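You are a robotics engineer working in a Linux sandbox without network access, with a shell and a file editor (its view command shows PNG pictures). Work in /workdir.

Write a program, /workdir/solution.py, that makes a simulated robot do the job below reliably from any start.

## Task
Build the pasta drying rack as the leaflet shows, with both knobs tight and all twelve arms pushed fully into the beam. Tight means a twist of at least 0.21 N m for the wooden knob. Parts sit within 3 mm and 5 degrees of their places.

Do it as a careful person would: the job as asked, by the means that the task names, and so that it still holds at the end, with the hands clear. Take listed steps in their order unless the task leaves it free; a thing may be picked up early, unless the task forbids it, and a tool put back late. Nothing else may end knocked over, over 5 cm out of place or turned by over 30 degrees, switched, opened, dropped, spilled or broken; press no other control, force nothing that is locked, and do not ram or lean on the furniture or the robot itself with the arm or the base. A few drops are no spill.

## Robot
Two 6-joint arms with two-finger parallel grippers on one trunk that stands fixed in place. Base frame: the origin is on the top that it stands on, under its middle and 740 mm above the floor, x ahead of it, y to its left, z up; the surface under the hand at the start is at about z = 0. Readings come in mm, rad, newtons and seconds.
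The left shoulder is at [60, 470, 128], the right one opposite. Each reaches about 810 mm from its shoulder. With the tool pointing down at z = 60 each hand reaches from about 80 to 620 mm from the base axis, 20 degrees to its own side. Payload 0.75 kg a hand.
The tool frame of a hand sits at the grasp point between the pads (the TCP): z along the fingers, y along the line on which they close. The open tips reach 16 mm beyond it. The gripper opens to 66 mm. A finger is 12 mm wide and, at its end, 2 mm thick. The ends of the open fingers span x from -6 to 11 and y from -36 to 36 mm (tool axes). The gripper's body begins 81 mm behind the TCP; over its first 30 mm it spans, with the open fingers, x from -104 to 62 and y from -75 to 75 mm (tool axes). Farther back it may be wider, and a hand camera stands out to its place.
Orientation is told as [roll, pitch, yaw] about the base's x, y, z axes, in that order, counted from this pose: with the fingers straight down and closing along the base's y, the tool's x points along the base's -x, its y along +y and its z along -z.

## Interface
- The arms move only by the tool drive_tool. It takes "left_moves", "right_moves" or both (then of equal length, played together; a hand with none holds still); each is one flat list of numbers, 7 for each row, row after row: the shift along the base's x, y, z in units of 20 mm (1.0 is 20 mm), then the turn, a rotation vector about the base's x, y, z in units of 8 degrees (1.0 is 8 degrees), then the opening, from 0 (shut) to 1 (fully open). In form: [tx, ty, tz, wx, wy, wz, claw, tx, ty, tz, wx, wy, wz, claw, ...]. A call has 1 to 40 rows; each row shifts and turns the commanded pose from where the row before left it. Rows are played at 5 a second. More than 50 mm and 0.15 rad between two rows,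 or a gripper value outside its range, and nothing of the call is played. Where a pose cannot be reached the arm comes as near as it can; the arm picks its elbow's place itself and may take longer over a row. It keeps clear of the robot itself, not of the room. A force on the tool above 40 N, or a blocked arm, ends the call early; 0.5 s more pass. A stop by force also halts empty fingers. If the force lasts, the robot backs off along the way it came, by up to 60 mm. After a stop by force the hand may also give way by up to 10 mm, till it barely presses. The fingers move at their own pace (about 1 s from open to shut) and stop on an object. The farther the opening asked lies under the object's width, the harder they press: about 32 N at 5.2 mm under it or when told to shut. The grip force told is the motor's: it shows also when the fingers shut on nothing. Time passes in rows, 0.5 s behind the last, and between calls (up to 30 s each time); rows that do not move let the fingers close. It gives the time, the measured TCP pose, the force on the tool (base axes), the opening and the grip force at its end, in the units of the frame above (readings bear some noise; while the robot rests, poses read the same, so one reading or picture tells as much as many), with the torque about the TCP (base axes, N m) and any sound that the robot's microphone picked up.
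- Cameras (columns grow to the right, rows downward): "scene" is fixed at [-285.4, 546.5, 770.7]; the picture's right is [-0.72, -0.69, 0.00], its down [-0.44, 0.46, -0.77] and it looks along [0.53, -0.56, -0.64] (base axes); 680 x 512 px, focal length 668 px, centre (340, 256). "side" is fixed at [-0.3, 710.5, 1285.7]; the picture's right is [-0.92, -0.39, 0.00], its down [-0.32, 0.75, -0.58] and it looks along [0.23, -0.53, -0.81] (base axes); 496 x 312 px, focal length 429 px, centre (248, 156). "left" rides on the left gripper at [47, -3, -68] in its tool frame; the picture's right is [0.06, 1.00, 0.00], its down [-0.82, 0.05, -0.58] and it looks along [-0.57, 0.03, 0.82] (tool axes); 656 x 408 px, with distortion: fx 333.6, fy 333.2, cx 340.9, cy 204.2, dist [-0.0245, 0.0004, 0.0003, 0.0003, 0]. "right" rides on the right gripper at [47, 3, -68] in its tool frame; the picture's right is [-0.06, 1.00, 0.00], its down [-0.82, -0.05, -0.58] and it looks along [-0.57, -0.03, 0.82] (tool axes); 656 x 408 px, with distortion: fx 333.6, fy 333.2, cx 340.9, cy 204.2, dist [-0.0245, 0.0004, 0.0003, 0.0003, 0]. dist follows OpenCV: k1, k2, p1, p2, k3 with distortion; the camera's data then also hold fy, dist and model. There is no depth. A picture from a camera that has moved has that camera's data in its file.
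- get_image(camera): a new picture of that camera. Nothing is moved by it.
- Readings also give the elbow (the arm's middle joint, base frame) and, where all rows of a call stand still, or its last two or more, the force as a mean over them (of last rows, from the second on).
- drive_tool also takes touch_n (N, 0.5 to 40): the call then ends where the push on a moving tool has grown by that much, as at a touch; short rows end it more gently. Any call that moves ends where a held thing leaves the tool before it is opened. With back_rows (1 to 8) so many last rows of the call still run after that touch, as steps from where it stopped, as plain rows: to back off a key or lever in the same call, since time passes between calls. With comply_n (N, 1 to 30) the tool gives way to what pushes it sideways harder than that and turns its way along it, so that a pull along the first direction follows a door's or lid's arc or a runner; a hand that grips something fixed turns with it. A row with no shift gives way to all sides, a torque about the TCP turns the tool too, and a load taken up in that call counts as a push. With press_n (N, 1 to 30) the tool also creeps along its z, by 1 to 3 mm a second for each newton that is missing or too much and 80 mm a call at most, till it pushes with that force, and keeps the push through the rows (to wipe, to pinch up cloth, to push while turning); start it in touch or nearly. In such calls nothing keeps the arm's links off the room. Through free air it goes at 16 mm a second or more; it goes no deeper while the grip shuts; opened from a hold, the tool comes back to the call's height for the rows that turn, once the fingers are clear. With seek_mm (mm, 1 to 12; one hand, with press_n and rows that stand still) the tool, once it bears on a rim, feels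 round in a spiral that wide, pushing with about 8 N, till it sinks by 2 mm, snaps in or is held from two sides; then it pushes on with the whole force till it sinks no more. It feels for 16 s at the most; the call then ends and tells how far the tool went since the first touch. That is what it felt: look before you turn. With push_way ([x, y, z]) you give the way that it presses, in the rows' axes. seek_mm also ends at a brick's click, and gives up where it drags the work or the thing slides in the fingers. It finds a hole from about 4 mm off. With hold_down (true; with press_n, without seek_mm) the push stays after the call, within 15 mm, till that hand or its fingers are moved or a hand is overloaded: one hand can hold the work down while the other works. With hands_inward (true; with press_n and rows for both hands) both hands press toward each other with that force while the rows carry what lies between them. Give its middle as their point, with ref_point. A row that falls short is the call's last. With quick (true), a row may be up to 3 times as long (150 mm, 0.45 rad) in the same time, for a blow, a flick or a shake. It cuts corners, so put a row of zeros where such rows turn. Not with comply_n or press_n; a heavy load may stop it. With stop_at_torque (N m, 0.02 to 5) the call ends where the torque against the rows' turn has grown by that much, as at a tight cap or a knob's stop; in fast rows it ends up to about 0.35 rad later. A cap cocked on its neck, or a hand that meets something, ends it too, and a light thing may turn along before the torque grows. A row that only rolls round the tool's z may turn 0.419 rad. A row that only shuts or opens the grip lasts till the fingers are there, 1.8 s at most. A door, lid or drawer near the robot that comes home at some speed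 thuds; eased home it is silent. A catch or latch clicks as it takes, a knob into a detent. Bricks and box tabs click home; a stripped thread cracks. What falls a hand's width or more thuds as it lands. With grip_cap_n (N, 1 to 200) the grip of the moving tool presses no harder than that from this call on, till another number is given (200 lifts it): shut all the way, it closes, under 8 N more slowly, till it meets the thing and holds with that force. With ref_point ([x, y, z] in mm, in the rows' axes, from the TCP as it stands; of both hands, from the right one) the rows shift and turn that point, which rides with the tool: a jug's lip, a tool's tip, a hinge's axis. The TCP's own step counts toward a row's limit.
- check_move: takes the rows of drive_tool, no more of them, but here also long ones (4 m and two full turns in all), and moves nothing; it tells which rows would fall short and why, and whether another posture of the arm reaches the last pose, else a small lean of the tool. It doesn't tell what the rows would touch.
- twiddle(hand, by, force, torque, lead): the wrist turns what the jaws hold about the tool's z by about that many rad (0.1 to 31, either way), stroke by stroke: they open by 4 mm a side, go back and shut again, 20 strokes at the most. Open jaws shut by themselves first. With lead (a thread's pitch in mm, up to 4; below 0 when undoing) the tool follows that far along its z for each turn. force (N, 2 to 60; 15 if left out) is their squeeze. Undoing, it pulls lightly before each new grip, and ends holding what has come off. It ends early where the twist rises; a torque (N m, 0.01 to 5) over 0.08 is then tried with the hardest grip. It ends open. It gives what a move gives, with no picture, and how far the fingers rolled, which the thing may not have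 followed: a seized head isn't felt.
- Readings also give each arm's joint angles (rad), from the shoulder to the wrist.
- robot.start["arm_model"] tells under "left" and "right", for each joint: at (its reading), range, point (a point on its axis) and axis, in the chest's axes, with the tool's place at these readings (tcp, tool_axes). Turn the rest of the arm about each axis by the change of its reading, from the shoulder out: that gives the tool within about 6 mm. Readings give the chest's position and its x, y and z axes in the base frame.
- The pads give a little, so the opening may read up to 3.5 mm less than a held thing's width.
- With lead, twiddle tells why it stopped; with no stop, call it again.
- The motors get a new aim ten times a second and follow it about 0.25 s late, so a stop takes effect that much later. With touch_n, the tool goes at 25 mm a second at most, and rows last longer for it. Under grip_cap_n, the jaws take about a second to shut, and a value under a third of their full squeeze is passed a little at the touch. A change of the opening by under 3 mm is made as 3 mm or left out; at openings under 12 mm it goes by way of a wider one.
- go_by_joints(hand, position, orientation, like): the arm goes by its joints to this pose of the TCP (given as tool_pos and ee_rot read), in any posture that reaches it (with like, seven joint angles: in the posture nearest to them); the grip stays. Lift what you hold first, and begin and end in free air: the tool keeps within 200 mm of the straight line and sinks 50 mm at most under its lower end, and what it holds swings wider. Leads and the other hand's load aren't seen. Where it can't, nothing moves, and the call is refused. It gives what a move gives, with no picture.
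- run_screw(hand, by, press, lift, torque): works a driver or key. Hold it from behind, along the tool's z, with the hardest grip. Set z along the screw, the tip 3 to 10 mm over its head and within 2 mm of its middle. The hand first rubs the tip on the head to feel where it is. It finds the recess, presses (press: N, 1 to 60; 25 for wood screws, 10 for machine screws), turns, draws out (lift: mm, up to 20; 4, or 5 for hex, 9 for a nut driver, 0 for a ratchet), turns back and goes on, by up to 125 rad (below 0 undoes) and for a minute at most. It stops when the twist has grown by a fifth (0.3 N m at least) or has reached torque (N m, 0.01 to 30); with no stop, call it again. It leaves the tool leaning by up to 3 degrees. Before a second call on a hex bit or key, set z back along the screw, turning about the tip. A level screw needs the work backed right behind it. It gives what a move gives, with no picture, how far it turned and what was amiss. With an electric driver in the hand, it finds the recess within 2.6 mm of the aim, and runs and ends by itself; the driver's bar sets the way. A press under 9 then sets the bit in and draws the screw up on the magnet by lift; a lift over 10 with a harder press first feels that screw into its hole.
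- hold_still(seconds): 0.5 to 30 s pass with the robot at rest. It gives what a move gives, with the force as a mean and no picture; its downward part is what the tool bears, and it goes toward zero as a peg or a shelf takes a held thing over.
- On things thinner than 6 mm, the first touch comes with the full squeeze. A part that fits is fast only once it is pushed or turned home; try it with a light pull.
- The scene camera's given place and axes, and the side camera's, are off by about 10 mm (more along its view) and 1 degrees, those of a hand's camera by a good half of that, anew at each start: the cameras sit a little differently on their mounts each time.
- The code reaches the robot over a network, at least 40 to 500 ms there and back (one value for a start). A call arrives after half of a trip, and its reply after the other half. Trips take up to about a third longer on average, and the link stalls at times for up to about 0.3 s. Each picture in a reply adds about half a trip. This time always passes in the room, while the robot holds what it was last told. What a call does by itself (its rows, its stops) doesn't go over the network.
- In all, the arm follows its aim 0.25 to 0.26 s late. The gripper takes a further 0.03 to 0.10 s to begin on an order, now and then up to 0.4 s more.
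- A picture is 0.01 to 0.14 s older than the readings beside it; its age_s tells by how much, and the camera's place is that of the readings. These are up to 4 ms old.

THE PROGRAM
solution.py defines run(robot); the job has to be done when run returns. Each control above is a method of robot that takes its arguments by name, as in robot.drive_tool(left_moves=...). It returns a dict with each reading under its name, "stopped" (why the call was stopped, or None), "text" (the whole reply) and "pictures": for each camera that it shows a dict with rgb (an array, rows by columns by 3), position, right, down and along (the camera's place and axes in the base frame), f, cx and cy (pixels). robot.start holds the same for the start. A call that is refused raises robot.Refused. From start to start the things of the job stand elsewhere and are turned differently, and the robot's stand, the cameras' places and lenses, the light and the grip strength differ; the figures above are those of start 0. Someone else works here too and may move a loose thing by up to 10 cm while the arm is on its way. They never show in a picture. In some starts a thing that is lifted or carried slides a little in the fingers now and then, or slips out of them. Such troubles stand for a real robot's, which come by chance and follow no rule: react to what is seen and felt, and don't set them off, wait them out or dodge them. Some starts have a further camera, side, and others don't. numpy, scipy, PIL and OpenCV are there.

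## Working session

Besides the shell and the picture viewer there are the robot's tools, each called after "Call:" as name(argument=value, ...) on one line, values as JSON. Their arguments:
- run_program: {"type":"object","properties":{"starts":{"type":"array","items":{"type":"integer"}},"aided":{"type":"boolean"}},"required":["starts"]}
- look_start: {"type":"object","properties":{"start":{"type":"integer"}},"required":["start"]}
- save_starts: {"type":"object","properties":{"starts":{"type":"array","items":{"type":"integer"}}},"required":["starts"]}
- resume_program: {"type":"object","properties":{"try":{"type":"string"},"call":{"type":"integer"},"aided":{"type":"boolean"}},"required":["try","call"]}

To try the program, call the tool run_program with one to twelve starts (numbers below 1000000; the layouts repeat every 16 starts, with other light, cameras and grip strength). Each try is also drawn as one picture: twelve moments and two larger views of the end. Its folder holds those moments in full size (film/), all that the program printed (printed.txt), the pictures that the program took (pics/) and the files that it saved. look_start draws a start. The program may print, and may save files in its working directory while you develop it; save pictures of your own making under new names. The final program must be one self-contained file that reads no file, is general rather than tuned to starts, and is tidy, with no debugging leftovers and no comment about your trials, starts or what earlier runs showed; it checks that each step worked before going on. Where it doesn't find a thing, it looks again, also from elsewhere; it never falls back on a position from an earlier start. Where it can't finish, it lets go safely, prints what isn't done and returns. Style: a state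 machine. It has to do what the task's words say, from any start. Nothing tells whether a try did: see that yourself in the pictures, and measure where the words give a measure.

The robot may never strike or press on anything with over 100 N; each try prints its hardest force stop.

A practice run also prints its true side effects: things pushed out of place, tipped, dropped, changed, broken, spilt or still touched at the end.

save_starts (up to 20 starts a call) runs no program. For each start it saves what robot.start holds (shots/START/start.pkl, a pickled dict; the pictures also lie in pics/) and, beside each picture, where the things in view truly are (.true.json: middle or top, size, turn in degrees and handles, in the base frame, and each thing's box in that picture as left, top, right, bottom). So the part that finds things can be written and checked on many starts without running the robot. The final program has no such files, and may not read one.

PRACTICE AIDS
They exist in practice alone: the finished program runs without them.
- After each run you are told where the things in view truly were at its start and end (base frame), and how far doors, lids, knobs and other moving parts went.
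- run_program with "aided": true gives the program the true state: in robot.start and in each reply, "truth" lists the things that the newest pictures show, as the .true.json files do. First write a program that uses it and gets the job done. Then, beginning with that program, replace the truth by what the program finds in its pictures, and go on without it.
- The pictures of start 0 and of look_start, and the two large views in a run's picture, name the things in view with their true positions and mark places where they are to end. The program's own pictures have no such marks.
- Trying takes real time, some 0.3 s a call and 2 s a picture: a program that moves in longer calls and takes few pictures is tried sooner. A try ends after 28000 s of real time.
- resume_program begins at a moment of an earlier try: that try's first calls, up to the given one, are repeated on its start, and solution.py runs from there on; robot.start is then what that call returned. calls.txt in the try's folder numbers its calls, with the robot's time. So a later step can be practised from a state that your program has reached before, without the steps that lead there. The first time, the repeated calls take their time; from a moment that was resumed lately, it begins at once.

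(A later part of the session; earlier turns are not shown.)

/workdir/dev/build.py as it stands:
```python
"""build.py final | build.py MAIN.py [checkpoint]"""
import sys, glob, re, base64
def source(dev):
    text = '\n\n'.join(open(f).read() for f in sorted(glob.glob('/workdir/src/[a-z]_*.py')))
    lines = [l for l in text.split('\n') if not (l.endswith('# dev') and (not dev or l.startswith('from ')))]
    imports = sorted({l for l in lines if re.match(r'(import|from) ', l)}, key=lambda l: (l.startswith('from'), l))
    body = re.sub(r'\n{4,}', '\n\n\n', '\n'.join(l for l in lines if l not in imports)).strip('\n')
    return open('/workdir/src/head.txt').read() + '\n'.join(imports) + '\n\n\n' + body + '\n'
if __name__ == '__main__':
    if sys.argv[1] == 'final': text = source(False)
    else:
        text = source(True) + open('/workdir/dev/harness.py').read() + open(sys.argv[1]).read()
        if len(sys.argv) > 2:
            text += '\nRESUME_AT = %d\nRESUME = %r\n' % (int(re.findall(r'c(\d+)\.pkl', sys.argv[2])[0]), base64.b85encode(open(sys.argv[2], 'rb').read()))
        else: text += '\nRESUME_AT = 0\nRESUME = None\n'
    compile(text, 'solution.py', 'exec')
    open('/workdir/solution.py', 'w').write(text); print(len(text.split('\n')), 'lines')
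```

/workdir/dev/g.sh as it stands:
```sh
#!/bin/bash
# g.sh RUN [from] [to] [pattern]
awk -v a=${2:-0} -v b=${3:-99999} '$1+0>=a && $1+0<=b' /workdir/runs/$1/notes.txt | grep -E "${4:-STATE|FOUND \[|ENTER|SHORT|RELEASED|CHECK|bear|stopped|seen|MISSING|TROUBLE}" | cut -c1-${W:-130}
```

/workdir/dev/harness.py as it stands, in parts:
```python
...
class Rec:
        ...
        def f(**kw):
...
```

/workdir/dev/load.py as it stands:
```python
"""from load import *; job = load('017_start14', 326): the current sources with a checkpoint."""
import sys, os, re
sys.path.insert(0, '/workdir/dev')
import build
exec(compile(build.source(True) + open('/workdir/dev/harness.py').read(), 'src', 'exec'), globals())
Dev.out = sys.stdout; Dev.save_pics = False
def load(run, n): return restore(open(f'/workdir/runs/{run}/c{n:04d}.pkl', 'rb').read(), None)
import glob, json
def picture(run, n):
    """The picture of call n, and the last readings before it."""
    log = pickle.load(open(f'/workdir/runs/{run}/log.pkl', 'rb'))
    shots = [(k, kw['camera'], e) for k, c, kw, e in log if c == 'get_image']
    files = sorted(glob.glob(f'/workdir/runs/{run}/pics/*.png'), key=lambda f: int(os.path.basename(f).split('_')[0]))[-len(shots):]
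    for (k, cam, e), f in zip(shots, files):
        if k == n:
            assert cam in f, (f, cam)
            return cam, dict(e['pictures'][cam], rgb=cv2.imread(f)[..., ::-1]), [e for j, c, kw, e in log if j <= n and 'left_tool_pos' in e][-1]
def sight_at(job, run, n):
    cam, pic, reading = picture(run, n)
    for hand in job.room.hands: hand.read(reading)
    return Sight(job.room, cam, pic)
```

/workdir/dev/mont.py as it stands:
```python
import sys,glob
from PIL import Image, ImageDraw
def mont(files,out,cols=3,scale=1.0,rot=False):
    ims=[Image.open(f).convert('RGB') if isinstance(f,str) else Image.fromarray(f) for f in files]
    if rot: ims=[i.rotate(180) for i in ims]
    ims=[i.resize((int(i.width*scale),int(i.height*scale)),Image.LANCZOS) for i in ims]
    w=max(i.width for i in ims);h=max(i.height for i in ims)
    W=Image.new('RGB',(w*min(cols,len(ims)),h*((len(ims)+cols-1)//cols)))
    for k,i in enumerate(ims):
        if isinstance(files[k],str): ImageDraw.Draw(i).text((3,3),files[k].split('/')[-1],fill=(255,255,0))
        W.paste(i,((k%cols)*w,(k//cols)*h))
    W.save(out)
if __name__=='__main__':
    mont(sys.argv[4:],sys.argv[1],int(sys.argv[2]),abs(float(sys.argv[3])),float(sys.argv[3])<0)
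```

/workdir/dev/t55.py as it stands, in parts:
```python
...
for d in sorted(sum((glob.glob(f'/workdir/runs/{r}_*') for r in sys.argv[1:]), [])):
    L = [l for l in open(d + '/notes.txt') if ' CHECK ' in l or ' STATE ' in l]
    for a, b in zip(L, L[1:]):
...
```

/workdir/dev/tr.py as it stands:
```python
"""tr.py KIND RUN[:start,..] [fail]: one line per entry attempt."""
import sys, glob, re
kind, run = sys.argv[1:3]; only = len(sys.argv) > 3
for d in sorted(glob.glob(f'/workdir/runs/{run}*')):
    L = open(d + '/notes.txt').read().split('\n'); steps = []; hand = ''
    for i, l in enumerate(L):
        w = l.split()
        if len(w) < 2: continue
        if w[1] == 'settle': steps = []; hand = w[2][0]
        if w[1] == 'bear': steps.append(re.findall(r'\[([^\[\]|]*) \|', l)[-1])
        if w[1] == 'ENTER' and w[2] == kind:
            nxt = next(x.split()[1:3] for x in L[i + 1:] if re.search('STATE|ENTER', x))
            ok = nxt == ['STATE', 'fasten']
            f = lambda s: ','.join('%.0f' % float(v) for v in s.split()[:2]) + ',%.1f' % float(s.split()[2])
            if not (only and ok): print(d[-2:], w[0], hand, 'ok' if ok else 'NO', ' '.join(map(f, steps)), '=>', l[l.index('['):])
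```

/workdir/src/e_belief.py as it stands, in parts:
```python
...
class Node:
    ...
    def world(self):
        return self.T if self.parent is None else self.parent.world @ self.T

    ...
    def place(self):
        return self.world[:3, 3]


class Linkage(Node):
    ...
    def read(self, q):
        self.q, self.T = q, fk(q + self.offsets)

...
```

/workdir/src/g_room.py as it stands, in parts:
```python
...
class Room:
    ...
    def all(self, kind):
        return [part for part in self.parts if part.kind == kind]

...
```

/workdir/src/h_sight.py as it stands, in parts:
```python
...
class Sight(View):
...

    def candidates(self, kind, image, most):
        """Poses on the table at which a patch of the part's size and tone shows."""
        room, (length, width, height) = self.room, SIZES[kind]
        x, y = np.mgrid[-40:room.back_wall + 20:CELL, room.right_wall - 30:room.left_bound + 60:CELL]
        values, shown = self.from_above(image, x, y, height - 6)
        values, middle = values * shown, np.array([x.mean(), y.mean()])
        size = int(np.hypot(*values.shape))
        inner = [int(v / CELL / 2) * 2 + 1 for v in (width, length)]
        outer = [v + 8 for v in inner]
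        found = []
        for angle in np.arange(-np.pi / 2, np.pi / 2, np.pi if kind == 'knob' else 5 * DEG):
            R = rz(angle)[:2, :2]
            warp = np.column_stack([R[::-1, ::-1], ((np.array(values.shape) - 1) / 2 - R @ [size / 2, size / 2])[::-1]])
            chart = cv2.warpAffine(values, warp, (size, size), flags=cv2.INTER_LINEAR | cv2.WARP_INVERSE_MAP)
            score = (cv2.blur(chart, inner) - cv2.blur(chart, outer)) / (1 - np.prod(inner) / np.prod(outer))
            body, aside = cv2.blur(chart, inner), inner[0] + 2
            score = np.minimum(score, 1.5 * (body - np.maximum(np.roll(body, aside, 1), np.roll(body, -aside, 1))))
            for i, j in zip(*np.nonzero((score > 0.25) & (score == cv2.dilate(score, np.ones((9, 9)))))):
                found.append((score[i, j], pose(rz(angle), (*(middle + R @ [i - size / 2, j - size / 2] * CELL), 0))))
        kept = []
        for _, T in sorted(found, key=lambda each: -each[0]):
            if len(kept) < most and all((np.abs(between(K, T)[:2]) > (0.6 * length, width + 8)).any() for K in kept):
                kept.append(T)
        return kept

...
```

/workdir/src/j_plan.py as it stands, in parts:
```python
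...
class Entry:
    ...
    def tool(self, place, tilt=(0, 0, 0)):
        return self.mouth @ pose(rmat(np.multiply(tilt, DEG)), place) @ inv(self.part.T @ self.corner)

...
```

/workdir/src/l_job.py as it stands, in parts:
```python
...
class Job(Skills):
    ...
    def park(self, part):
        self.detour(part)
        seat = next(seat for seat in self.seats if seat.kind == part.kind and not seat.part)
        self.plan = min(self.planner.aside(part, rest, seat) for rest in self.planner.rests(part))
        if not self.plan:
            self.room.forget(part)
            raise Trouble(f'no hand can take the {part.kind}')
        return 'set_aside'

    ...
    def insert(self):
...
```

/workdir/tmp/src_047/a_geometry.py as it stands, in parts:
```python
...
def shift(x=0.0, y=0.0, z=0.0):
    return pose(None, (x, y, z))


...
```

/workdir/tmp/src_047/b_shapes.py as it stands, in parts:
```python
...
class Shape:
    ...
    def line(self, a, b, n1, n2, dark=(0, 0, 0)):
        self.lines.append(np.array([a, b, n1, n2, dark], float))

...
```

```bash
cd /workdir; cat > dev/t56.py <<'E'
import sys; sys.path.insert(0, '/workdir/dev')
from load import *
for s in (18, 21, 22, 23, 24, 25, 26, 27):
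    run = f'048_start{s}'; d = '/workdir/runs/' + run
    ns = [int(l.split()[0]) for l in open(d + '/notes.txt') if 'no hand can take' in l]
    print(s, ns, [l.split()[0] + l[l.index('['):l.index(']') + 1] for l in open(d + '/notes.txt') if 'candidate' in l and 'knob' in l and 'FOUND' in l][:6])
    cs = sorted(int(f[-8:-4]) for f in glob.glob(d + '/c0*.pkl'))
    job = load(run, max(c for c in cs if c < ns[0]))
    print('    ', [(k.place.round(), k.world[:3, 2].round(1)) for k in job.room.all('knob')])
E
python3 dev/t56.py
```

```text
18 [642, 668] ['8[ 369. -448.   11.]', '37[ 576. -567.   11.]', '640[ 589. -557.   14.]', '650[ 584. -557.   11.]', '662[ 586. -557.   14.]']
     [(array([ 584., -556.,   14.]), array([ 0.9, -0.4, -0. ]))]
21 [759, 765, 771, 776, 781, 787, 793] ['6[ 365. -485.   11.]', '8[ 535. -405.   11.]', '8[ 645. -620.   11.]', '10[ 530. -405.   11.]', '757[ 392. -178.   14.]', '759[ 390. -178.   14.]']
     [(array([ 635., -622.,   11.]), array([-0.,  0.,  1.]))]
22 [435, 461, 468] ['6[ 242. -502.   11.]', '8[ 242. -500.   11.]', '8[ 588. -375.   11.]', '335[ 505. -189.   14.]', '337[ 505. -189.   14.]', '445[ 505. -189.   14.]']
     [(array([280., -82., 268.]), array([-0.,  0.,  1.])), (array([ 504., -191.,   14.]), array([ 0.4,  0.9, -0. ]))]
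23 [538, 546, 552, 558, 563, 568, 574, 580] ['2[ 428. -346.   11.]', '10[ 675. -538.   11.]', '369[ 439. -468.   14.]', '388[ 676. -541.   11.]', '546[ 436. -466.   14.]', '552[ 439. -468.   14.]']
     [(array([ 438., -467.,   14.]), array([-0.9, -0.5,  0. ])), (array([287., -87., 268.]), array([-0.,  0.,  1.]))]
24 [617] ['2[ 114. -330.   11.]', '6[ 109. -327.   11.]', '10[ 481. -517.   11.]', '615[ 410. -322.   11.]', '617[ 412. -314.   14.]', '623[ 412. -314.   11.]']
     [(array([ 112., -330.,   11.]), array([-0.,  0.,  1.]))]
25 [391, 396, 522, 530, 536, 541, 547, 553, 558, 564] ['10[ 610. -508.   11.]', '10[ 662. -558.   11.]', '388[391. -58.  14.]', '391[389. -63.  14.]', '396[386. -63.  14.]', '402[389. -61.  14.]']
     [(array([ 660., -558.,   11.]), array([-0., -0.,  1.]))]
26 [539, 547, 553, 559, 564, 571, 577, 587] ['2[ 399. -264.   11.]', '10[ 511. -494.   11.]', '394[ 305. -133.   14.]', '547[ 305. -133.   14.]', '553[ 305. -133.   14.]', '559[ 308. -133.   14.]']
     [(array([282., -81., 267.]), array([-0.,  0.,  1.])), (array([ 307., -132.,   14.]), array([ 0.3, -0.9,  0. ]))]
27 [689, 694, 699, 705, 711, 716, 721] ['2[ 510. -257.   11.]', '8[ 502. -372.   11.]', '687[122. 227.  14.]', '689[122. 227.  14.]', '694[122. 224.  14.]', '699[122. 227.  14.]']
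     [(array([283., -81., 267.]), array([-0., -0.,  1.]))]
```

```bash
cd /workdir && echo == 25; W=140 dev/g.sh 048_start25 150 170 "STATE|drive|ENTER|CHECK" | tail -14; echo == 27; W=140 dev/g.sh 048_start27 466 480 "STATE|drive|TWIST|CHECK"; echo == 18;  W=120 dev/g.sh 048_start18 560 592 "STATE|follow .* (base|post|beam)|TROUBLE" | tail -32;  python3 dev/tr.py knob 048_start18 | cut -c1-150; python3 dev/tr.py beam 048_start18 | cut -c1-170
```

```text
== 25
157 STATE fasten foot 1
158 drive_tool {'right_moves': 1} t311.2 p[273.8, -199.6, 48.2] F[-0.4, -0.9, -1.5] M[0.09, -0.05, -0.05] gap29.2 
159 drive_tool {'right_moves': 1} t312.3 p[273.4, -199.4, 48.1] F[-1.9, 0.8, -0.4] M[-0.19, -0.21, -0.1] gap44.2 
160 drive_tool {'right_moves': 5} t313.9 p[275.9, -222.9, 79.0] F[2.6, 2.3, -6.5] M[0.01, -0.2, -0.24] gap44.2 
161 drive_tool {'right_moves': 5} t315.6 p[271.7, -202.1, 87.5] F[1.1, 0.2, -7.2] M[0.05, 0.29, 0.09] gap44.2 
163 drive_tool {'right_moves': 1} t317.4 p[272.3, -201.6, 88.3] F[-1.2, 0.4, -4.3] M[-0.07, -0.08, 0.03] gap14.3 
164 drive_tool {'right_moves': 5} t319.0 p[270.7, -201.5, 65.8] F[1.0, 0.4, 5.8] M[-0.1, 0.16, 0.21] gap14.3 
165 drive_tool {'right_moves': 1} t319.9 p[270.4, -201.4, 66.3] F[-6.8, -4.1, -0.4] M[0.02, -0.18, -0.13] gap14.3 
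166 drive_tool {'right_moves': 14} t323.3 p[270.2, -205.5, 48.0] F[-2.5, -3.0, 3.7] M[0.05, -0.14, -0.18] gap14.6 stops so far: 1, the harde
166 STATE recover foot 1
167 drive_tool {'left_moves': 21} t328.2 p[312.6, 533.9, 311.1] F[7.4, 0.8, 6.1] M[-0.02, -0.25, -0.06] gap66.0 stops so far: 1, the hardest
168 drive_tool {'right_moves': 1} t329.1 p[270.2, -205.3, 48.3] F[-2.7, -2.7, 2.2] M[0.08, 0.03, -0.1] gap14.3 stops so far: 1, the hardest 
169 drive_tool {'right_moves': 7} t331.1 p[270.4, -226.8, 87.5] F[0.4, 2.4, -7.8] M[0.11, -0.16, -0.2] gap14.3 stops so far: 1, the hardest 
170 drive_tool {'right_moves': 16} t335.0 p[318.2, -442.7, 309.2] F[2.6, 0.4, -5.2] M[0.14, -0.25, 0.01] gap14.3 stops so far: 1, the hardes
== 27
466 drive_tool {'right_moves': 1} t989.6 p[288.6, -72.2, 274.8] F[-2.8, -3.0, -0.5] M[0.32, -0.14, 0.09] gap25.5 
467 drive_tool {'right_moves': 1} t990.9 p[288.6, -72.2, 275.1] F[6.8, 11.0, 7.6] M[-0.22, 0.13, 0.01] gap43.7 
468 drive_tool {'right_moves': 14} t994.7 p[287.7, -72.7, 276.9] F[-3.7, -6.6, -6.2] M[0.24, -0.05, -0.05] gap43.7 
470 drive_tool {'right_moves': 1} t996.6 p[288.2, -73.5, 276.9] F[10.7, 18.0, 10.7] M[-0.2, 0.22, 0.03] gap43.7 
471 drive_tool {'right_moves': 1} t997.9 p[288.8, -74.5, 276.8] F[4.0, 5.7, 1.3] M[0.07, 0.03, 0.04] gap43.7 
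472 drive_tool {'right_moves': 1} t999.0 p[290.0, -73.6, 273.3] F[2.9, 5.4, 6.1] M[-0.2, 0.01, -0.05] gap43.7 
473 drive_tool {'right_moves': 1} t1000.5 p[290.2, -73.7, 273.2] F[-1.5, -1.3, 1.1] M[-0.04, -0.04, -0.03] gap25.2 
474 drive_tool {'right_moves': 1} t1001.6 p[290.0, -74.1, 273.2] F[-0.9, -3.2, -1.6] M[0.06, -0.02, 0.01] gap25.2 
475 drive_tool {'right_moves': 14} t1004.1 p[291.0, -75.5, 275.1] F[-0.9, -2.2, -0.7] M[0.2, -0.01, 0.03] gap0.0 stopped in row 7 (right han
475 STATE recover knob 5
476 drive_tool {'left_moves': 32} t1011.6 p[311.2, 534.4, 313.1] F[1.7, 0.5, -5.2] M[0.15, -0.2, 0.01] gap65.9 
477 drive_tool {'right_moves': 1} t1012.9 p[291.9, -76.5, 275.2] F[-1.1, -3.0, -1.6] M[0.17, -0.01, 0.01] gap14.1 
478 drive_tool {'right_moves': 10} t1015.9 p[289.5, -78.5, 304.4] F[-8.1, -13.5, -4.4] M[0.23, -0.11, -0.06] gap14.1 
479 drive_tool {'right_moves': 12} t1019.6 p[318.6, -444.7, 307.4] F[7.4, 0.7, 7.2] M[-0.07, 0.26, -0.02] gap14.1 heard: thud
480 drive_tool {'left_moves': 14} t1023.5 p[219.1, 107.8, 174.5] F[1.1, 0.7, 4.3] M[0.12, 0.05, -0.26] gap65.9 
== 18
560   follow right beam 32 n76 s0.94 p0.92 e0.40 ok  [-0.4 -0.3 0.7 | -0.0 0.2 0.0] chi 5
562   follow left beam 32 n317 s0.91 p0.92 e0.82 ok  [0.4 2.8 -0.3 | -0.3 0.0 0.6] chi 5
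562   follow left post 13 n57 s0.97 p0.89 e0.76 ok  [-0.6 1.5 -0.1 | -0.0 -0.0 0.8] chi 4
562   follow left post 31 n47 s0.96 p0.98 e0.96 ok  [-0.3 0.7 -0.0 | -0.2 0.0 0.3] chi 2
563   follow right beam 32 n99 s0.91 p0.95 e0.57 ok  [0.3 -0.6 -0.2 | 0.0 -0.3 0.0] chi 4
563 TROUBLE the knob does not go in
563 STATE recover knob 5
578   follow left base 10 n213 s0.21 p0.02 e0.00 NO  [0.8 0.8 0.7 | 0.0 -0.2 -0.6] chi 3
578   follow left base 10 n213 s0.21 p0.02 e0.00 NO  [0.8 0.8 0.7 | 0.0 -0.2 -0.6] chi 3
580   follow left base 10 n169 s0.22 p0.00 e0.00 NO  [-0.7 0.5 -1.2 | 0.2 0.1 0.0] chi 4
580   follow left base 10 n169 s0.22 p0.00 e0.00 NO  [-0.7 0.5 -1.2 | 0.2 0.1 0.0] chi 4
582   follow left base 10 n176 s0.21 p0.00 e0.00 NO  [0.1 2.6 -0.0 | 0.2 0.0 -0.2] chi 3
582   follow left base 10 n176 s0.21 p0.00 e0.00 NO  [0.1 2.6 -0.0 | 0.2 0.0 -0.2] chi 3
584   follow left base 10 n179 s0.24 p0.01 e0.00 NO  [0.7 -0.3 0.2 | 0.0 -0.1 -1.1] chi 6
584   follow left base 10 n179 s0.24 p0.01 e0.00 NO  [0.7 -0.3 0.2 | 0.0 -0.1 -1.1] chi 6
584 TROUBLE the base of the rack is nowhere to be seen
584 STATE recover knob 5
587   follow left base 10 n219 s0.22 p0.00 e0.00 NO  [1.0 -1.2 0.1 | -0.2 -0.3 -0.3] chi 4
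587   follow left base 10 n219 s0.22 p0.00 e0.00 NO  [1.0 -1.2 0.1 | -0.2 -0.3 -0.3] chi 4
589   follow left base 10 n181 s0.20 p0.00 e0.00 NO  [1.7 -2.4 0.9 | -0.2 -0.1 -0.6] chi 5
589   follow left base 10 n179 s0.71 p0.65 e0.39 ok WIDER [154.2 -99.6 0.8 | -0.2 -0.0 15.7] chi 25
589 STATE choose knob 5
589 STATE shift_rack knob 5
592   follow right post 13 n53 s0.63 p0.45 e1.00 NO  [0.6 5.2 6.1 | 0.0 -0.4 -0.4] chi 6
592   follow right base 10 n218 s0.56 p0.30 e0.19 NO  [-1.9 11.0 0.7 | 0.3 0.3 0.6] chi 11
592   follow right post 31 n76 s0.50 p0.26 e0.00 NO  [1.4 16.8 -2.6 | -0.7 0.1 -0.1] chi 21
592 TROUBLE the post is not where it was
592 STATE recover knob 5
18 515 r NO 4,-0,-1.6 2,-0,-1.4 -2,-1,-1.2 -4,-1,-1.3 -5,-0,0.4 1,1,0.2 => [-5.4 3.0 -0.5 | -0.0 0.3 1.5]
18 530 r NO 3,0,-1.5 -1,1,-1.2 -4,-1,-1.0 -5,1,-0.9 -5,-0,0.4 -0,1,0.5 => [0.1 -1.4 -0.4 | 0.0 0.9 0.6]
18 545 r NO 3,-0,-0.8 1,2,-0.6 -2,0,-0.9 -4,1,-0.5 -4,1,0.4 -1,-1,0.1 => [-4.7 1.1 -0.2 | 0.5 0.2 1.1]
18 560 r NO 4,0,-1.4 1,3,-1.1 -2,-0,-1.0 -4,1,-1.2 -4,0,0.1 -1,-1,-0.1 => [-3.9 -0.9 -0.5 | 0.4 0.2 -0.0]
18 363 r NO 4,1,-1.8 1,4,-1.8 -1,-0,-1.9 -5,1,-1.8 -6,1,-2.5 -5,1,-2.5 -4,1,-2.2 -1,0,-3.6 => [-3.0 -1.7 -3.3 | -5.3 0.6 1.4]
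18 378 r NO 3,0,-2.4 1,2,-2.3 -3,-2,-2.2 -6,-0,-2.5 -7,-0,-3.0 -5,-1,-4.3 -6,-1,-7.0 => [-5.6 -2.6 -6.5 | -6.6 -0.4 -1.3]
18 395 r NO 2,0,-2.1 1,1,-2.4 -3,-2,-2.2 -7,-0,-2.1 -7,-0,-1.2 -5,-1,-1.8 -6,-1,-2.6 -1,-1,-3.5 => [-2.2 -1.2 -3.0 | 4.7 0.7 -1.2]
18 411 r NO 4,-1,-2.6 1,1,-2.4 -2,-2,-2.3 -6,-1,-2.2 -6,-2,-3.0 -5,-2,-2.9 -6,-2,-3.0 -0,-2,-4.2 => [-4.5 -1.6 -3.9 | 5.9 0.5 2.0]
18 451 r ok 4,-0,-0.3 0,1,-2.0 -3,-2,-1.7 -6,-2,-2.1 -7,-2,-4.9 => [-2.7 -1.1 -4.6 | -0.4 0.2 -2.3]
```

```bash
cd /workdir; d=runs/048_start18; ls $d | grep -E "^v0(36|37|51|56|57|58)" | tr '\n' ' '; W=130 dev/g.sh 048_start18 563 579 "STATE|follow|drive|settle" | cut -c1-120;  python3 dev/mont.py tmp/m.png 3 0.6 $d/v0362* $d/v0377* $d/v0514* $d/v056[4-9]* $d/v057*
```

```text
v0362_left.jpg v0363_right.jpg v0365_left.jpg v0366_right.jpg v0368_left.jpg v0369_right.jpg v0377_left.jpg v0378_right.jpg v0514_left.jpg v0515_right.jpg v0517_left.jpg v0518_right.jpg v0560_right.jpg v0562_left.jpg v0563_right.jpg v0568_right.jpg v0575_right.jpg v0578_left.jpg v0580_left.jpg v0582_left.jpg v0584_left.jpg v0587_left.jpg v0589_left.jpg 563   follow right beam 32 n99 s0.91 p0.95 e0.57 ok  [0.3 -0.6 -0.2 | 0.0 -0.3 0.0] chi 4
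563   follow right knob 26 n31 s1.00 p1.00 e9.00 ok  [0.1 0.2 -0.1 | 0.1 -0.0 0.0] chi 1
563 STATE recover knob 5
564 drive_tool {'left_moves': 16} t970.8 p[311.2, 535.4, 312.1] F[4.9, 0.7, 3.2] M[0.15, -0.27, 0.05] gap66.0 
565 drive_tool {'right_moves': 1} t971.6 p[280.0, -81.3, 301.9] F[0.3, 0.2, 1.3] M[-0.24, 0.04, -0.03] gap26.2 
566 drive_tool {'right_moves': 17} t975.5 p[281.6, -76.0, 276.8] F[-12.4, -20.6, 18.9] M[0.34, -0.04, 0.1] gap25.8 
567 drive_tool {'right_moves': 31} t982.4 p[573.2, -558.0, 67.0] F[-0.8, 0.7, 4.0] M[-0.05, 0.2, 0.0] gap24.4 
568   follow right knob 26 n77 s0.87 p0.86 e9.00 ok WIDER [0.2 16.8 3.9 | -9.1 0.1 0.0] chi 19
569 drive_tool {'right_moves': 8} t984.8 p[560.1, -560.9, 18.1] F[16.9, -3.3, -3.5] M[0.0, 0.31, 0.05] gap24.4 
569   settle right [-0.4 0.5 -9.1 | -0.3 0.1 -0.0]
570 drive_tool {'right_moves': 4} t986.2 p[561.1, -561.4, 16.6] F[0.2, -0.2, 14.2] M[0.1, 0.4, 0.01] gap24.4 
570   settle right [-1.5 1.0 -7.7 | 0.3 0.6 0.2]
571 drive_tool {'right_moves': 1} t987.0 p[561.9, -561.4, 16.8] F[-1.9, -0.6, 21.1] M[0.23, 0.54, 0.1] gap24.4 
571   settle right [-2.3 1.0 -7.8 | 0.4 0.8 -0.2]
572 drive_tool {'right_moves': 1} t987.7 p[562.6, -561.5, 16.5] F[-4.7, 0.3, 28.7] M[-0.4, 0.65, -0.04] gap24.4 
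572   settle right [-3.2 1.1 -7.4 | 0.1 1.2 0.1]
573 drive_tool {'right_moves': 1} t988.7 p[563.2, -551.2, 16.7] F[-11.4, 4.2, 29.0] M[-0.71, 0.36, -0.27] gap45.8 
574 drive_tool {'right_moves': 8} t990.9 p[548.1, -557.4, 67.5] F[2.7, -0.4, -6.0] M[0.02, -0.32, -0.04] gap46.2 
575   follow right knob 26 n60 s0.68 p0.52 e9.00 ok  [0.6 5.4 0.5 | 0.1 -0.1 0.1] chi 5
576 drive_tool {'right_moves': 10} t993.7 p[319.2, -443.1, 310.1] F[7.7, 0.0, 4.9] M[0.08, -0.25, 0.06] gap46.2 
577 drive_tool {'left_moves': 16} t997.7 p[219.1, 19.7, 225.1] F[-2.5, 6.6, -1.8] M[0.3, 0.06, -0.22] gap66.0 
578   follow left base 10 n213 s0.21 p0.02 e0.00 NO  [0.8 0.8 0.7 | 0.0 -0.2 -0.6] chi 3
578   follow left base 10 n213 s0.21 p0.02 e0.00 NO  [0.8 0.8 0.7 | 0.0 -0.2 -0.6] chi 3
579 drive_tool {'left_moves': 9} t1000.7 p[267.1, 13.9, 223.7] F[-4.6, 5.9, -1.7] M[0.3, 0.06, -0.25] gap66.0 
```

View /workdir/tmp/m.png

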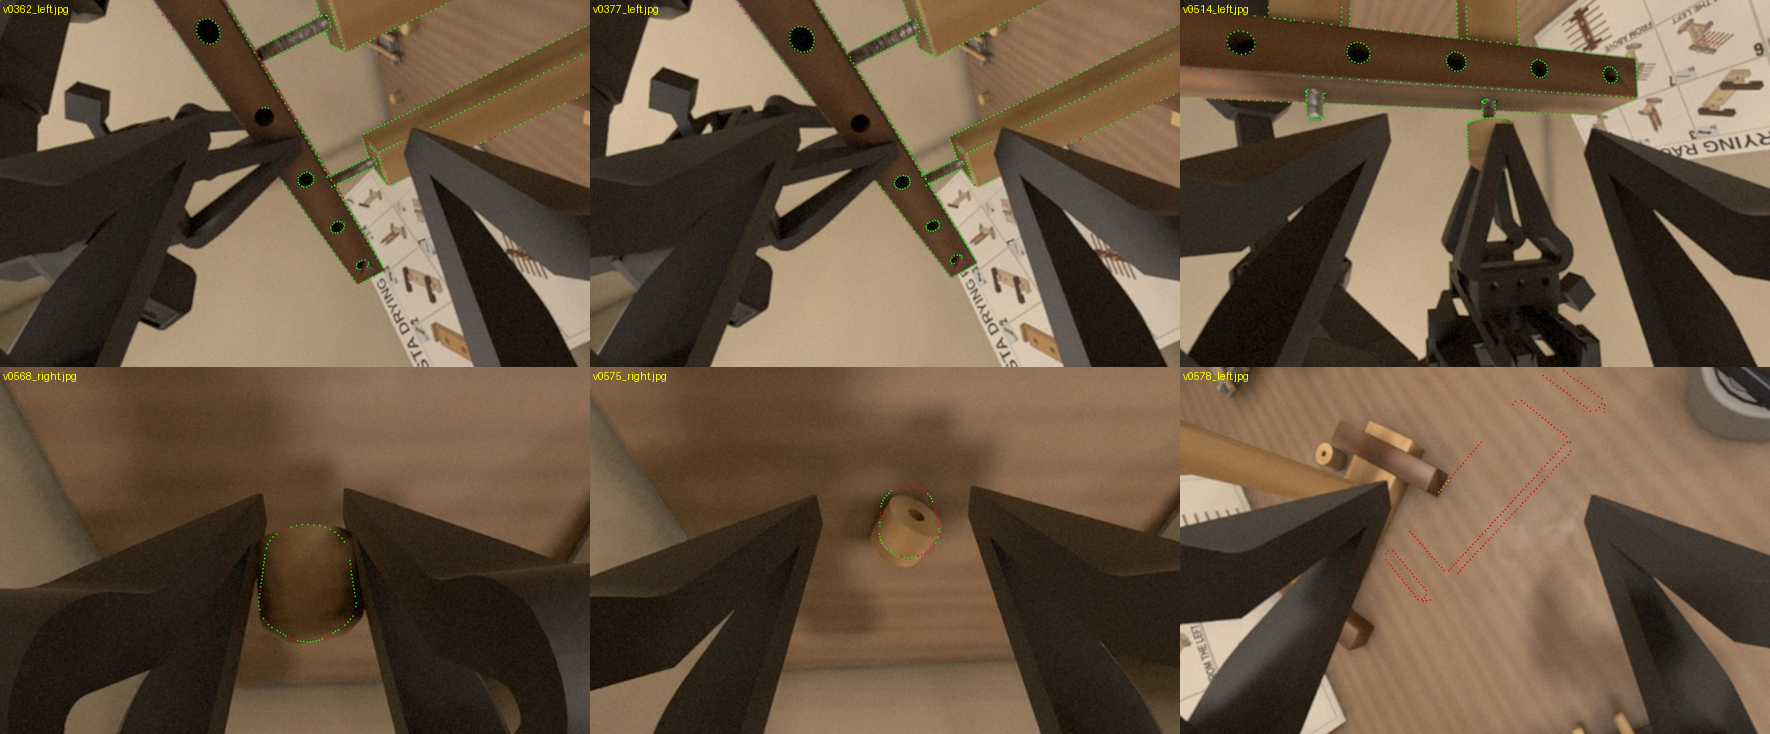

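```bash
cd /workdir && cat > dev/t57.py <<'E'
import sys; sys.path.insert(0, '/workdir/dev')
from load import *
log = pickle.load(open('/workdir/runs/048_start18/log.pkl', 'rb'))
for k, c, kw, e in log:
    if k in (558, 561, 565, 566):
        rows = np.array(kw['right_moves']).reshape(-1, 7)
        print(k, (rows[:, :3].sum(0) * 20), rows[:, 3:6].sum(0) * 8, e['right_joint angles'], [l for l in e['text'].split('\n') if not l.startswith(('left_', 'right_', 'clock', 'chest', 'truth'))])
job = load('048_start18', 563); h = job.room.hands[1]
print(h.q, h.aim, h.course, h.push, h.tool.world[:3, 3], h.tool.world[:3, 2])
print(h.line(h.tool.world, shift(z=35) @ h.tool.world))
E
python3 dev/t57.py; sed -n 25,57p src/d_arm.py
```

```text
558 [  1.3  -10.52   5.73] [ 0.81 -0.58 -0.25] [1.049, 0.367, 0.0, 0.848, 0.016, 1.922, -2.215] ["right joints allow a turn about the tool's z of: [5.236, -0.698]"]
561 [-0.3   4.39  9.7 ] [-0.61  0.65 -0.  ] [1.049, 0.41, 0.0, 0.74, 0.017, 2.002, -2.215] ["right joints allow a turn about the tool's z of: [5.236, -0.698]"]
565 [0. 0. 0.] [0. 0. 0.] [1.049, 0.41, 0.0, 0.74, 0.019, 1.998, -2.215] ["right joints allow a turn about the tool's z of: [5.236, -0.698]"]
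566 [  7.24  11.21 -58.75] [-11.96   6.82   0.06] [1.051, 0.585, 0.0, 0.545, 0.023, 2.185, -2.213] ["right joints allow a turn about the tool's z of: [5.236, -0.698]"]
[ 1.05  0.41  0.74  0.02  2.   -2.21] [ 1.04  0.4   0.73  0.02  2.   -2.21] [ 1.05  0.4   0.75  0.02  2.   -2.22] [0. 0. 0. 0. 0. 0.] [279.97 -78.77 300.36] [ 0.   -0.01 -1.  ]
[[ 1.05  0.41  0.74  0.02  2.   -2.21]
 [ 1.05  0.43  0.67  0.02  2.05 -2.21]
 [ 1.05  0.47  0.58  0.02  2.11 -2.21]
 [ 1.05  0.51  0.46  0.02  2.18 -2.22]
 [ 1.05  0.64  0.19  0.02  2.32 -2.22]]


def fk(q):
    return links(q)[..., 5, :, :] @ FLANGE


def ik(T):
    """The elbow-up posture with the wrist bent forward, for one tool pose or a stack of them."""
    x, y, z = np.moveaxis(T[..., :3, 3] - FLANGE[0, 3] * T[..., :3, 2], -1, 0)
    upper, fore, crank = norm(OFFSETS[2]), norm(OFFSETS[3]), np.arctan2(OFFSETS[2, 0], OFFSETS[2, 2])
    bend = np.arccos(np.clip((x * x + y * y + z * z - upper ** 2 - fore ** 2) / (2 * upper * fore), -1, 1))
    lean = np.arctan2(np.hypot(x, y), z) - np.arctan2(fore * np.sin(bend), upper + fore * np.cos(bend))
    q = np.stack([np.arctan2(y, x), lean - crank, bend + crank] + [0 * x] * 3, -1)
    M = np.swapaxes(links(q)[..., 2, :3, :3], -1, -2) @ T[..., :3, :3] @ FLANGE[:3, :3].T
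    q[..., 3] = np.arctan2(M[..., 1, 0], -M[..., 2, 0])
    q[..., 4] = np.arccos(np.clip(M[..., 0, 0], -1, 1))
    q[..., 5] = np.arctan2(M[..., 0, 1], M[..., 0, 2])
    return q


def stand_off(q):
    """The robot keeps some points of the tool at a distance from the arm's stand. By how many mm they are farther."""
    T = fk(q)
    points = GUARDED[:, :3] @ np.swapaxes(T[..., :3, :3], -1, -2) + T[..., None, :3, 3]
    points[..., 2] = np.maximum(points[..., 2] + 90, 0)
    return (norm(points, axis=-1) - GUARDED[:, 3]).min(-1)


def leeway(q):
    """About how far a joint can turn before the posture is one that the arm cannot take."""
    return np.minimum(np.minimum(q - LOW, HIGH - q).min(-1), stand_off(q) / 250)
```

```bash
cd /workdir && d=runs/048_start27; W=130 dev/g.sh 048_start27 436 470 "STATE|follow right knob|ENTER|bear|TWIST" | cut -c1-120; ls runs/048_start16 | grep -E "^v02[0-2]" | tr '\n' ' '; grep DROP runs/048_start1[69]/notes.txt; ls runs/048_start19 | grep -E "^v01[4-6]" | tr '\n' ' '; ls runs/048_start21 | grep -E "^v01[67]" | tr '\n' ' '; python3 dev/mont.py tmp/m.png 3 0.55 $(ls $d/v04[56]*_left.jpg | tail -1) $(ls $d/v04[56]*_right.jpg | tail -2)
```

```text
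436 STATE insert knob 5
440   follow right knob 22 n36 s1.00 p1.00 e9.00 ok  [-0.4 -0.2 -1.0 | 0.1 -0.3 -0.0] chi 3
443   follow right knob 22 n36 s0.99 p1.00 e9.00 ok  [0.1 0.1 -0.6 | 0.1 -0.2 -0.0] chi 1
446   bear [ 2.5  0.  -1. ] (0, 15, 0) (0, 0, -1) [2.7 0.0 -0.9 | -0.2 14.7 -0.1]
447   bear [ 0.5  1.5 -1. ] (0, 15, 0) (0, 0, -1) [-0.5 0.1 -0.9 | -0.2 14.7 -0.1]
448   bear [-2.  -1.5 -1.5] (0, 15, 0) (-0.2, 0, -1) [-2.4 -1.8 -0.9 | 0.0 14.8 -0.1]
449   bear [-5.   0.  -1.5] (0, 15, 0) (-0.2, 0, -1) [-4.6 -1.0 -3.9 | 0.1 14.4 0.0]
450   bear [-5  0 -2] (0, 0, 0) (-0.2, 0, -1) [-5.0 -1.2 -4.6 | 0.2 -0.4 0.3]
452   follow right knob 22 n37 s0.78 p0.73 e9.00 ok  [0.2 0.5 -0.4 | 0.2 -0.1 0.0] chi 5
452 ENTER knob [0.6 -0.0 -5.0 | -0.2 -1.0 -1.7]
452 STATE fasten knob 5
453   bear [ 0.6 -0.  -4. ] (0, 0, 0) (0, 0, -2) [0.4 0.3 -5.1 | 0.0 -0.3 -0.2]
455 TWIST [0.]
459   follow right knob 22 n62 s0.99 p0.98 e9.00 ok  [-4.6 -1.9 -0.2 | 0.2 0.3 0.0] chi 26
465 TWIST [0. 0.]
469   follow right knob 22 n68 s0.98 p0.97 e9.00 ok  [-3.3 -1.2 -0.1 | 0.5 -0.0 0.1] chi 11
v0204_left.jpg v0207_right.jpg v0209_right.jpg v0211_right.jpg v0220_right.jpg v0222_right.jpg v0224_right.jpg v0226_right.jpg v0228_right.jpg runs/048_start16/notes.txt:138 DROP 1
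runs/048_start16/notes.txt:216 DROP 2
runs/048_start19/notes.txt:74 DROP 1
runs/048_start19/notes.txt:146 DROP 2
v0141_right.jpg v0150_right.jpg v0152_right.jpg v0154_right.jpg v0156_right.jpg v0159_left.jpg v0161_left.jpg v0163_left.jpg v0165_left.jpg v0160_right.jpg v0169_right.jpg v0171_right.jpg v0173_right.jpg v0175_right.jpg v0178_left.jpg 
```

View /workdir/tmp/m.png

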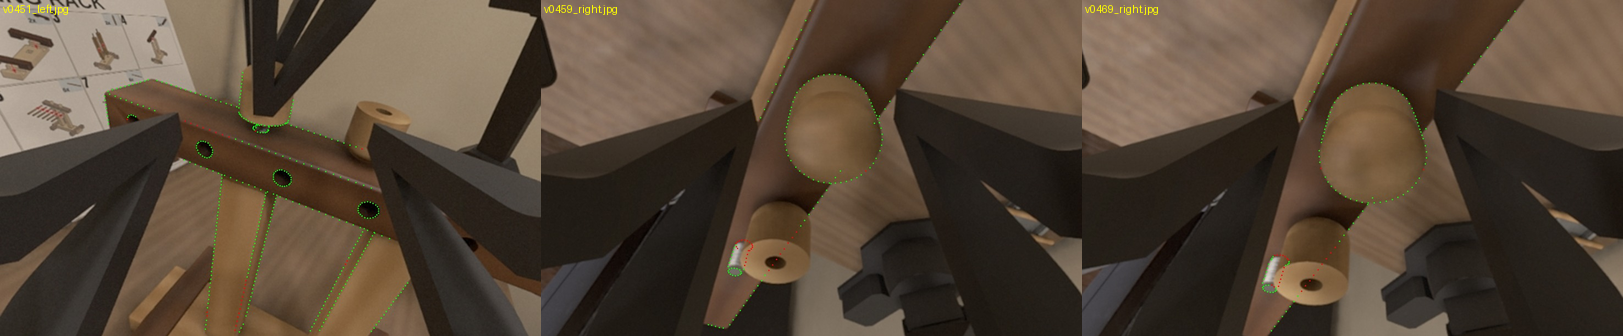

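```bash
cd /workdir && cat > dev/t58.py <<'E'
"""proof of the load in the helper's views"""
import glob, re, sys, numpy as np, collections
acc = collections.defaultdict(list)
for d in sorted(sum((glob.glob(f'/workdir/runs/{r}_*') for r in sys.argv[1:]), [])):
    L = open(d + '/notes.txt').read().split('\n'); last = {}; k = 0
    for l in L:
        w = l.split()
        if len(w) < 2: continue
        if w[1] == 'STATE': kind = w[3]; k = 0; state = w[2]
        if w[1] == 'follow': last[int(w[0])] = w
        if w[1] == 'seen' and state == 'insert':
            k += 1; v = last.get(int(w[0]) - 1)
            if k <= 2 and v and v[3] == kind: acc[kind].append((float(v[7][1:]), float(v[8][1:]), d[-11:-8] + '/' + d[-2:], v[0]))
for k, v in acc.items():
    print(k, len(v), 'lowest proof', *sorted(v)[:9]); print('   lowest ends', *sorted(v, key=lambda x: x[1])[:9])
E
python3 dev/t58.py 042 047 048 | tr -d "'"; cat tmp/ed1.py
```

```text
foot 132 lowest proof (0.7, 0.61, 048/24, 45) (0.78, 0.53, 047/56, 50) (0.79, 0.7, 042/40, 68) (0.79, 0.76, 048/26, 81) (0.84, 0.54, 048/23, 70) (0.84, 0.89, 047/58, 69) (0.85, 0.71, 047/56, 53) (0.85, 0.74, 042/36, 59) (0.86, 0.56, 048/20, 51)
   lowest ends (0.94, 0.0, 042/34, 130) (0.93, 0.0, 047/50, 162) (0.78, 0.53, 047/56, 50) (0.84, 0.54, 048/23, 70) (0.9, 0.55, 047/47, 78) (0.86, 0.56, 048/20, 51) (0.89, 0.57, 048/23, 67) (0.88, 0.59, 048/19, 111) (0.7, 0.61, 048/24, 45)
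post 164 lowest proof (0.75, 0.68, 047/49, 287) (0.78, 0.64, 047/49, 828) (0.78, 0.69, 047/49, 564) (0.78, 0.75, 047/49, 188) (0.79, 0.68, 047/49, 290) (0.79, 0.69, 047/49, 191) (0.79, 0.72, 047/49, 737) (0.79, 0.73, 047/49, 825) (0.79, 0.74, 047/49, 654)
   lowest ends (0.83, 0.59, 048/16, 244) (0.78, 0.64, 047/49, 828) (0.75, 0.68, 047/49, 287) (0.79, 0.68, 047/49, 290) (0.79, 0.69, 047/49, 191) (0.78, 0.69, 047/49, 564) (0.89, 0.7, 048/21, 499) (0.79, 0.72, 047/49, 737) (0.8, 0.73, 047/49, 381)
beam 66 lowest proof (0.64, 0.11, 048/20, 422) (0.7, 0.21, 048/20, 419) (0.78, 1.0, 048/22, 288) (0.79, 1.0, 048/25, 338) (0.8, 1.0, 042/33, 386) (0.8, 1.0, 047/48, 286) (0.8, 1.0, 047/51, 239) (0.81, 1.0, 042/38, 258) (0.81, 1.0, 048/21, 709)
   lowest ends (0.64, 0.11, 048/20, 422) (0.7, 0.21, 048/20, 419) (0.83, 0.75, 047/58, 263) (0.96, 0.76, 048/24, 562) (1.0, 1.0, 042/32, 280) (1.0, 1.0, 042/32, 283) (0.8, 1.0, 042/33, 386) (0.88, 1.0, 042/33, 389) (0.86, 1.0, 042/34, 298)
knob 104 lowest proof (0.92, 9.0, 042/40, 480) (0.93, 9.0, 042/32, 471) (0.93, 9.0, 047/48, 462) (0.95, 9.0, 047/56, 318) (0.96, 9.0, 047/51, 408) (0.96, 9.0, 047/55, 586) (0.96, 9.0, 048/17, 524) (0.96, 9.0, 048/18, 503) (0.97, 9.0, 042/34, 471)
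   lowest ends (1.0, 9.0, 042/32, 346) (1.0, 9.0, 042/32, 349) (1.0, 9.0, 042/32, 468) (0.93, 9.0, 042/32, 471) (1.0, 9.0, 042/33, 420) (1.0, 9.0, 042/33, 423) (1.0, 9.0, 042/33, 531) (1.0, 9.0, 042/33, 534) (1.0, 9.0, 042/34, 338)
arm 132 lowest proof (0.54, 1.0, 042/41, 1075) (0.6, 1.0, 042/41, 1078) (0.71, 9.0, 042/32, 885) (0.76, 1.0, 042/32, 1029) (0.77, 1.0, 042/40, 973) (0.77, 1.0, 042/40, 976) (0.79, 9.0, 042/39, 936) (0.8, 1.0, 042/32, 1026) (0.8, 1.0, 042/41, 1177)
   lowest ends (0.84, 0.33, 047/48, 806) (0.91, 0.5, 047/58, 1063) (0.83, 0.67, 042/32, 721) (0.85, 0.67, 042/43, 676) (0.85, 0.69, 042/36, 779) (0.88, 0.75, 042/36, 665) (0.92, 0.75, 042/38, 787) (0.94, 0.75, 042/42, 714) (0.92, 0.75, 047/47, 790)
def sub(f, a, b, n=1):
    s = open('/workdir/src/' + f).read(); assert s.count(a) == n, (s.count(a), a); open('/workdir/src/' + f, 'w').write(s.replace(a, b))
```

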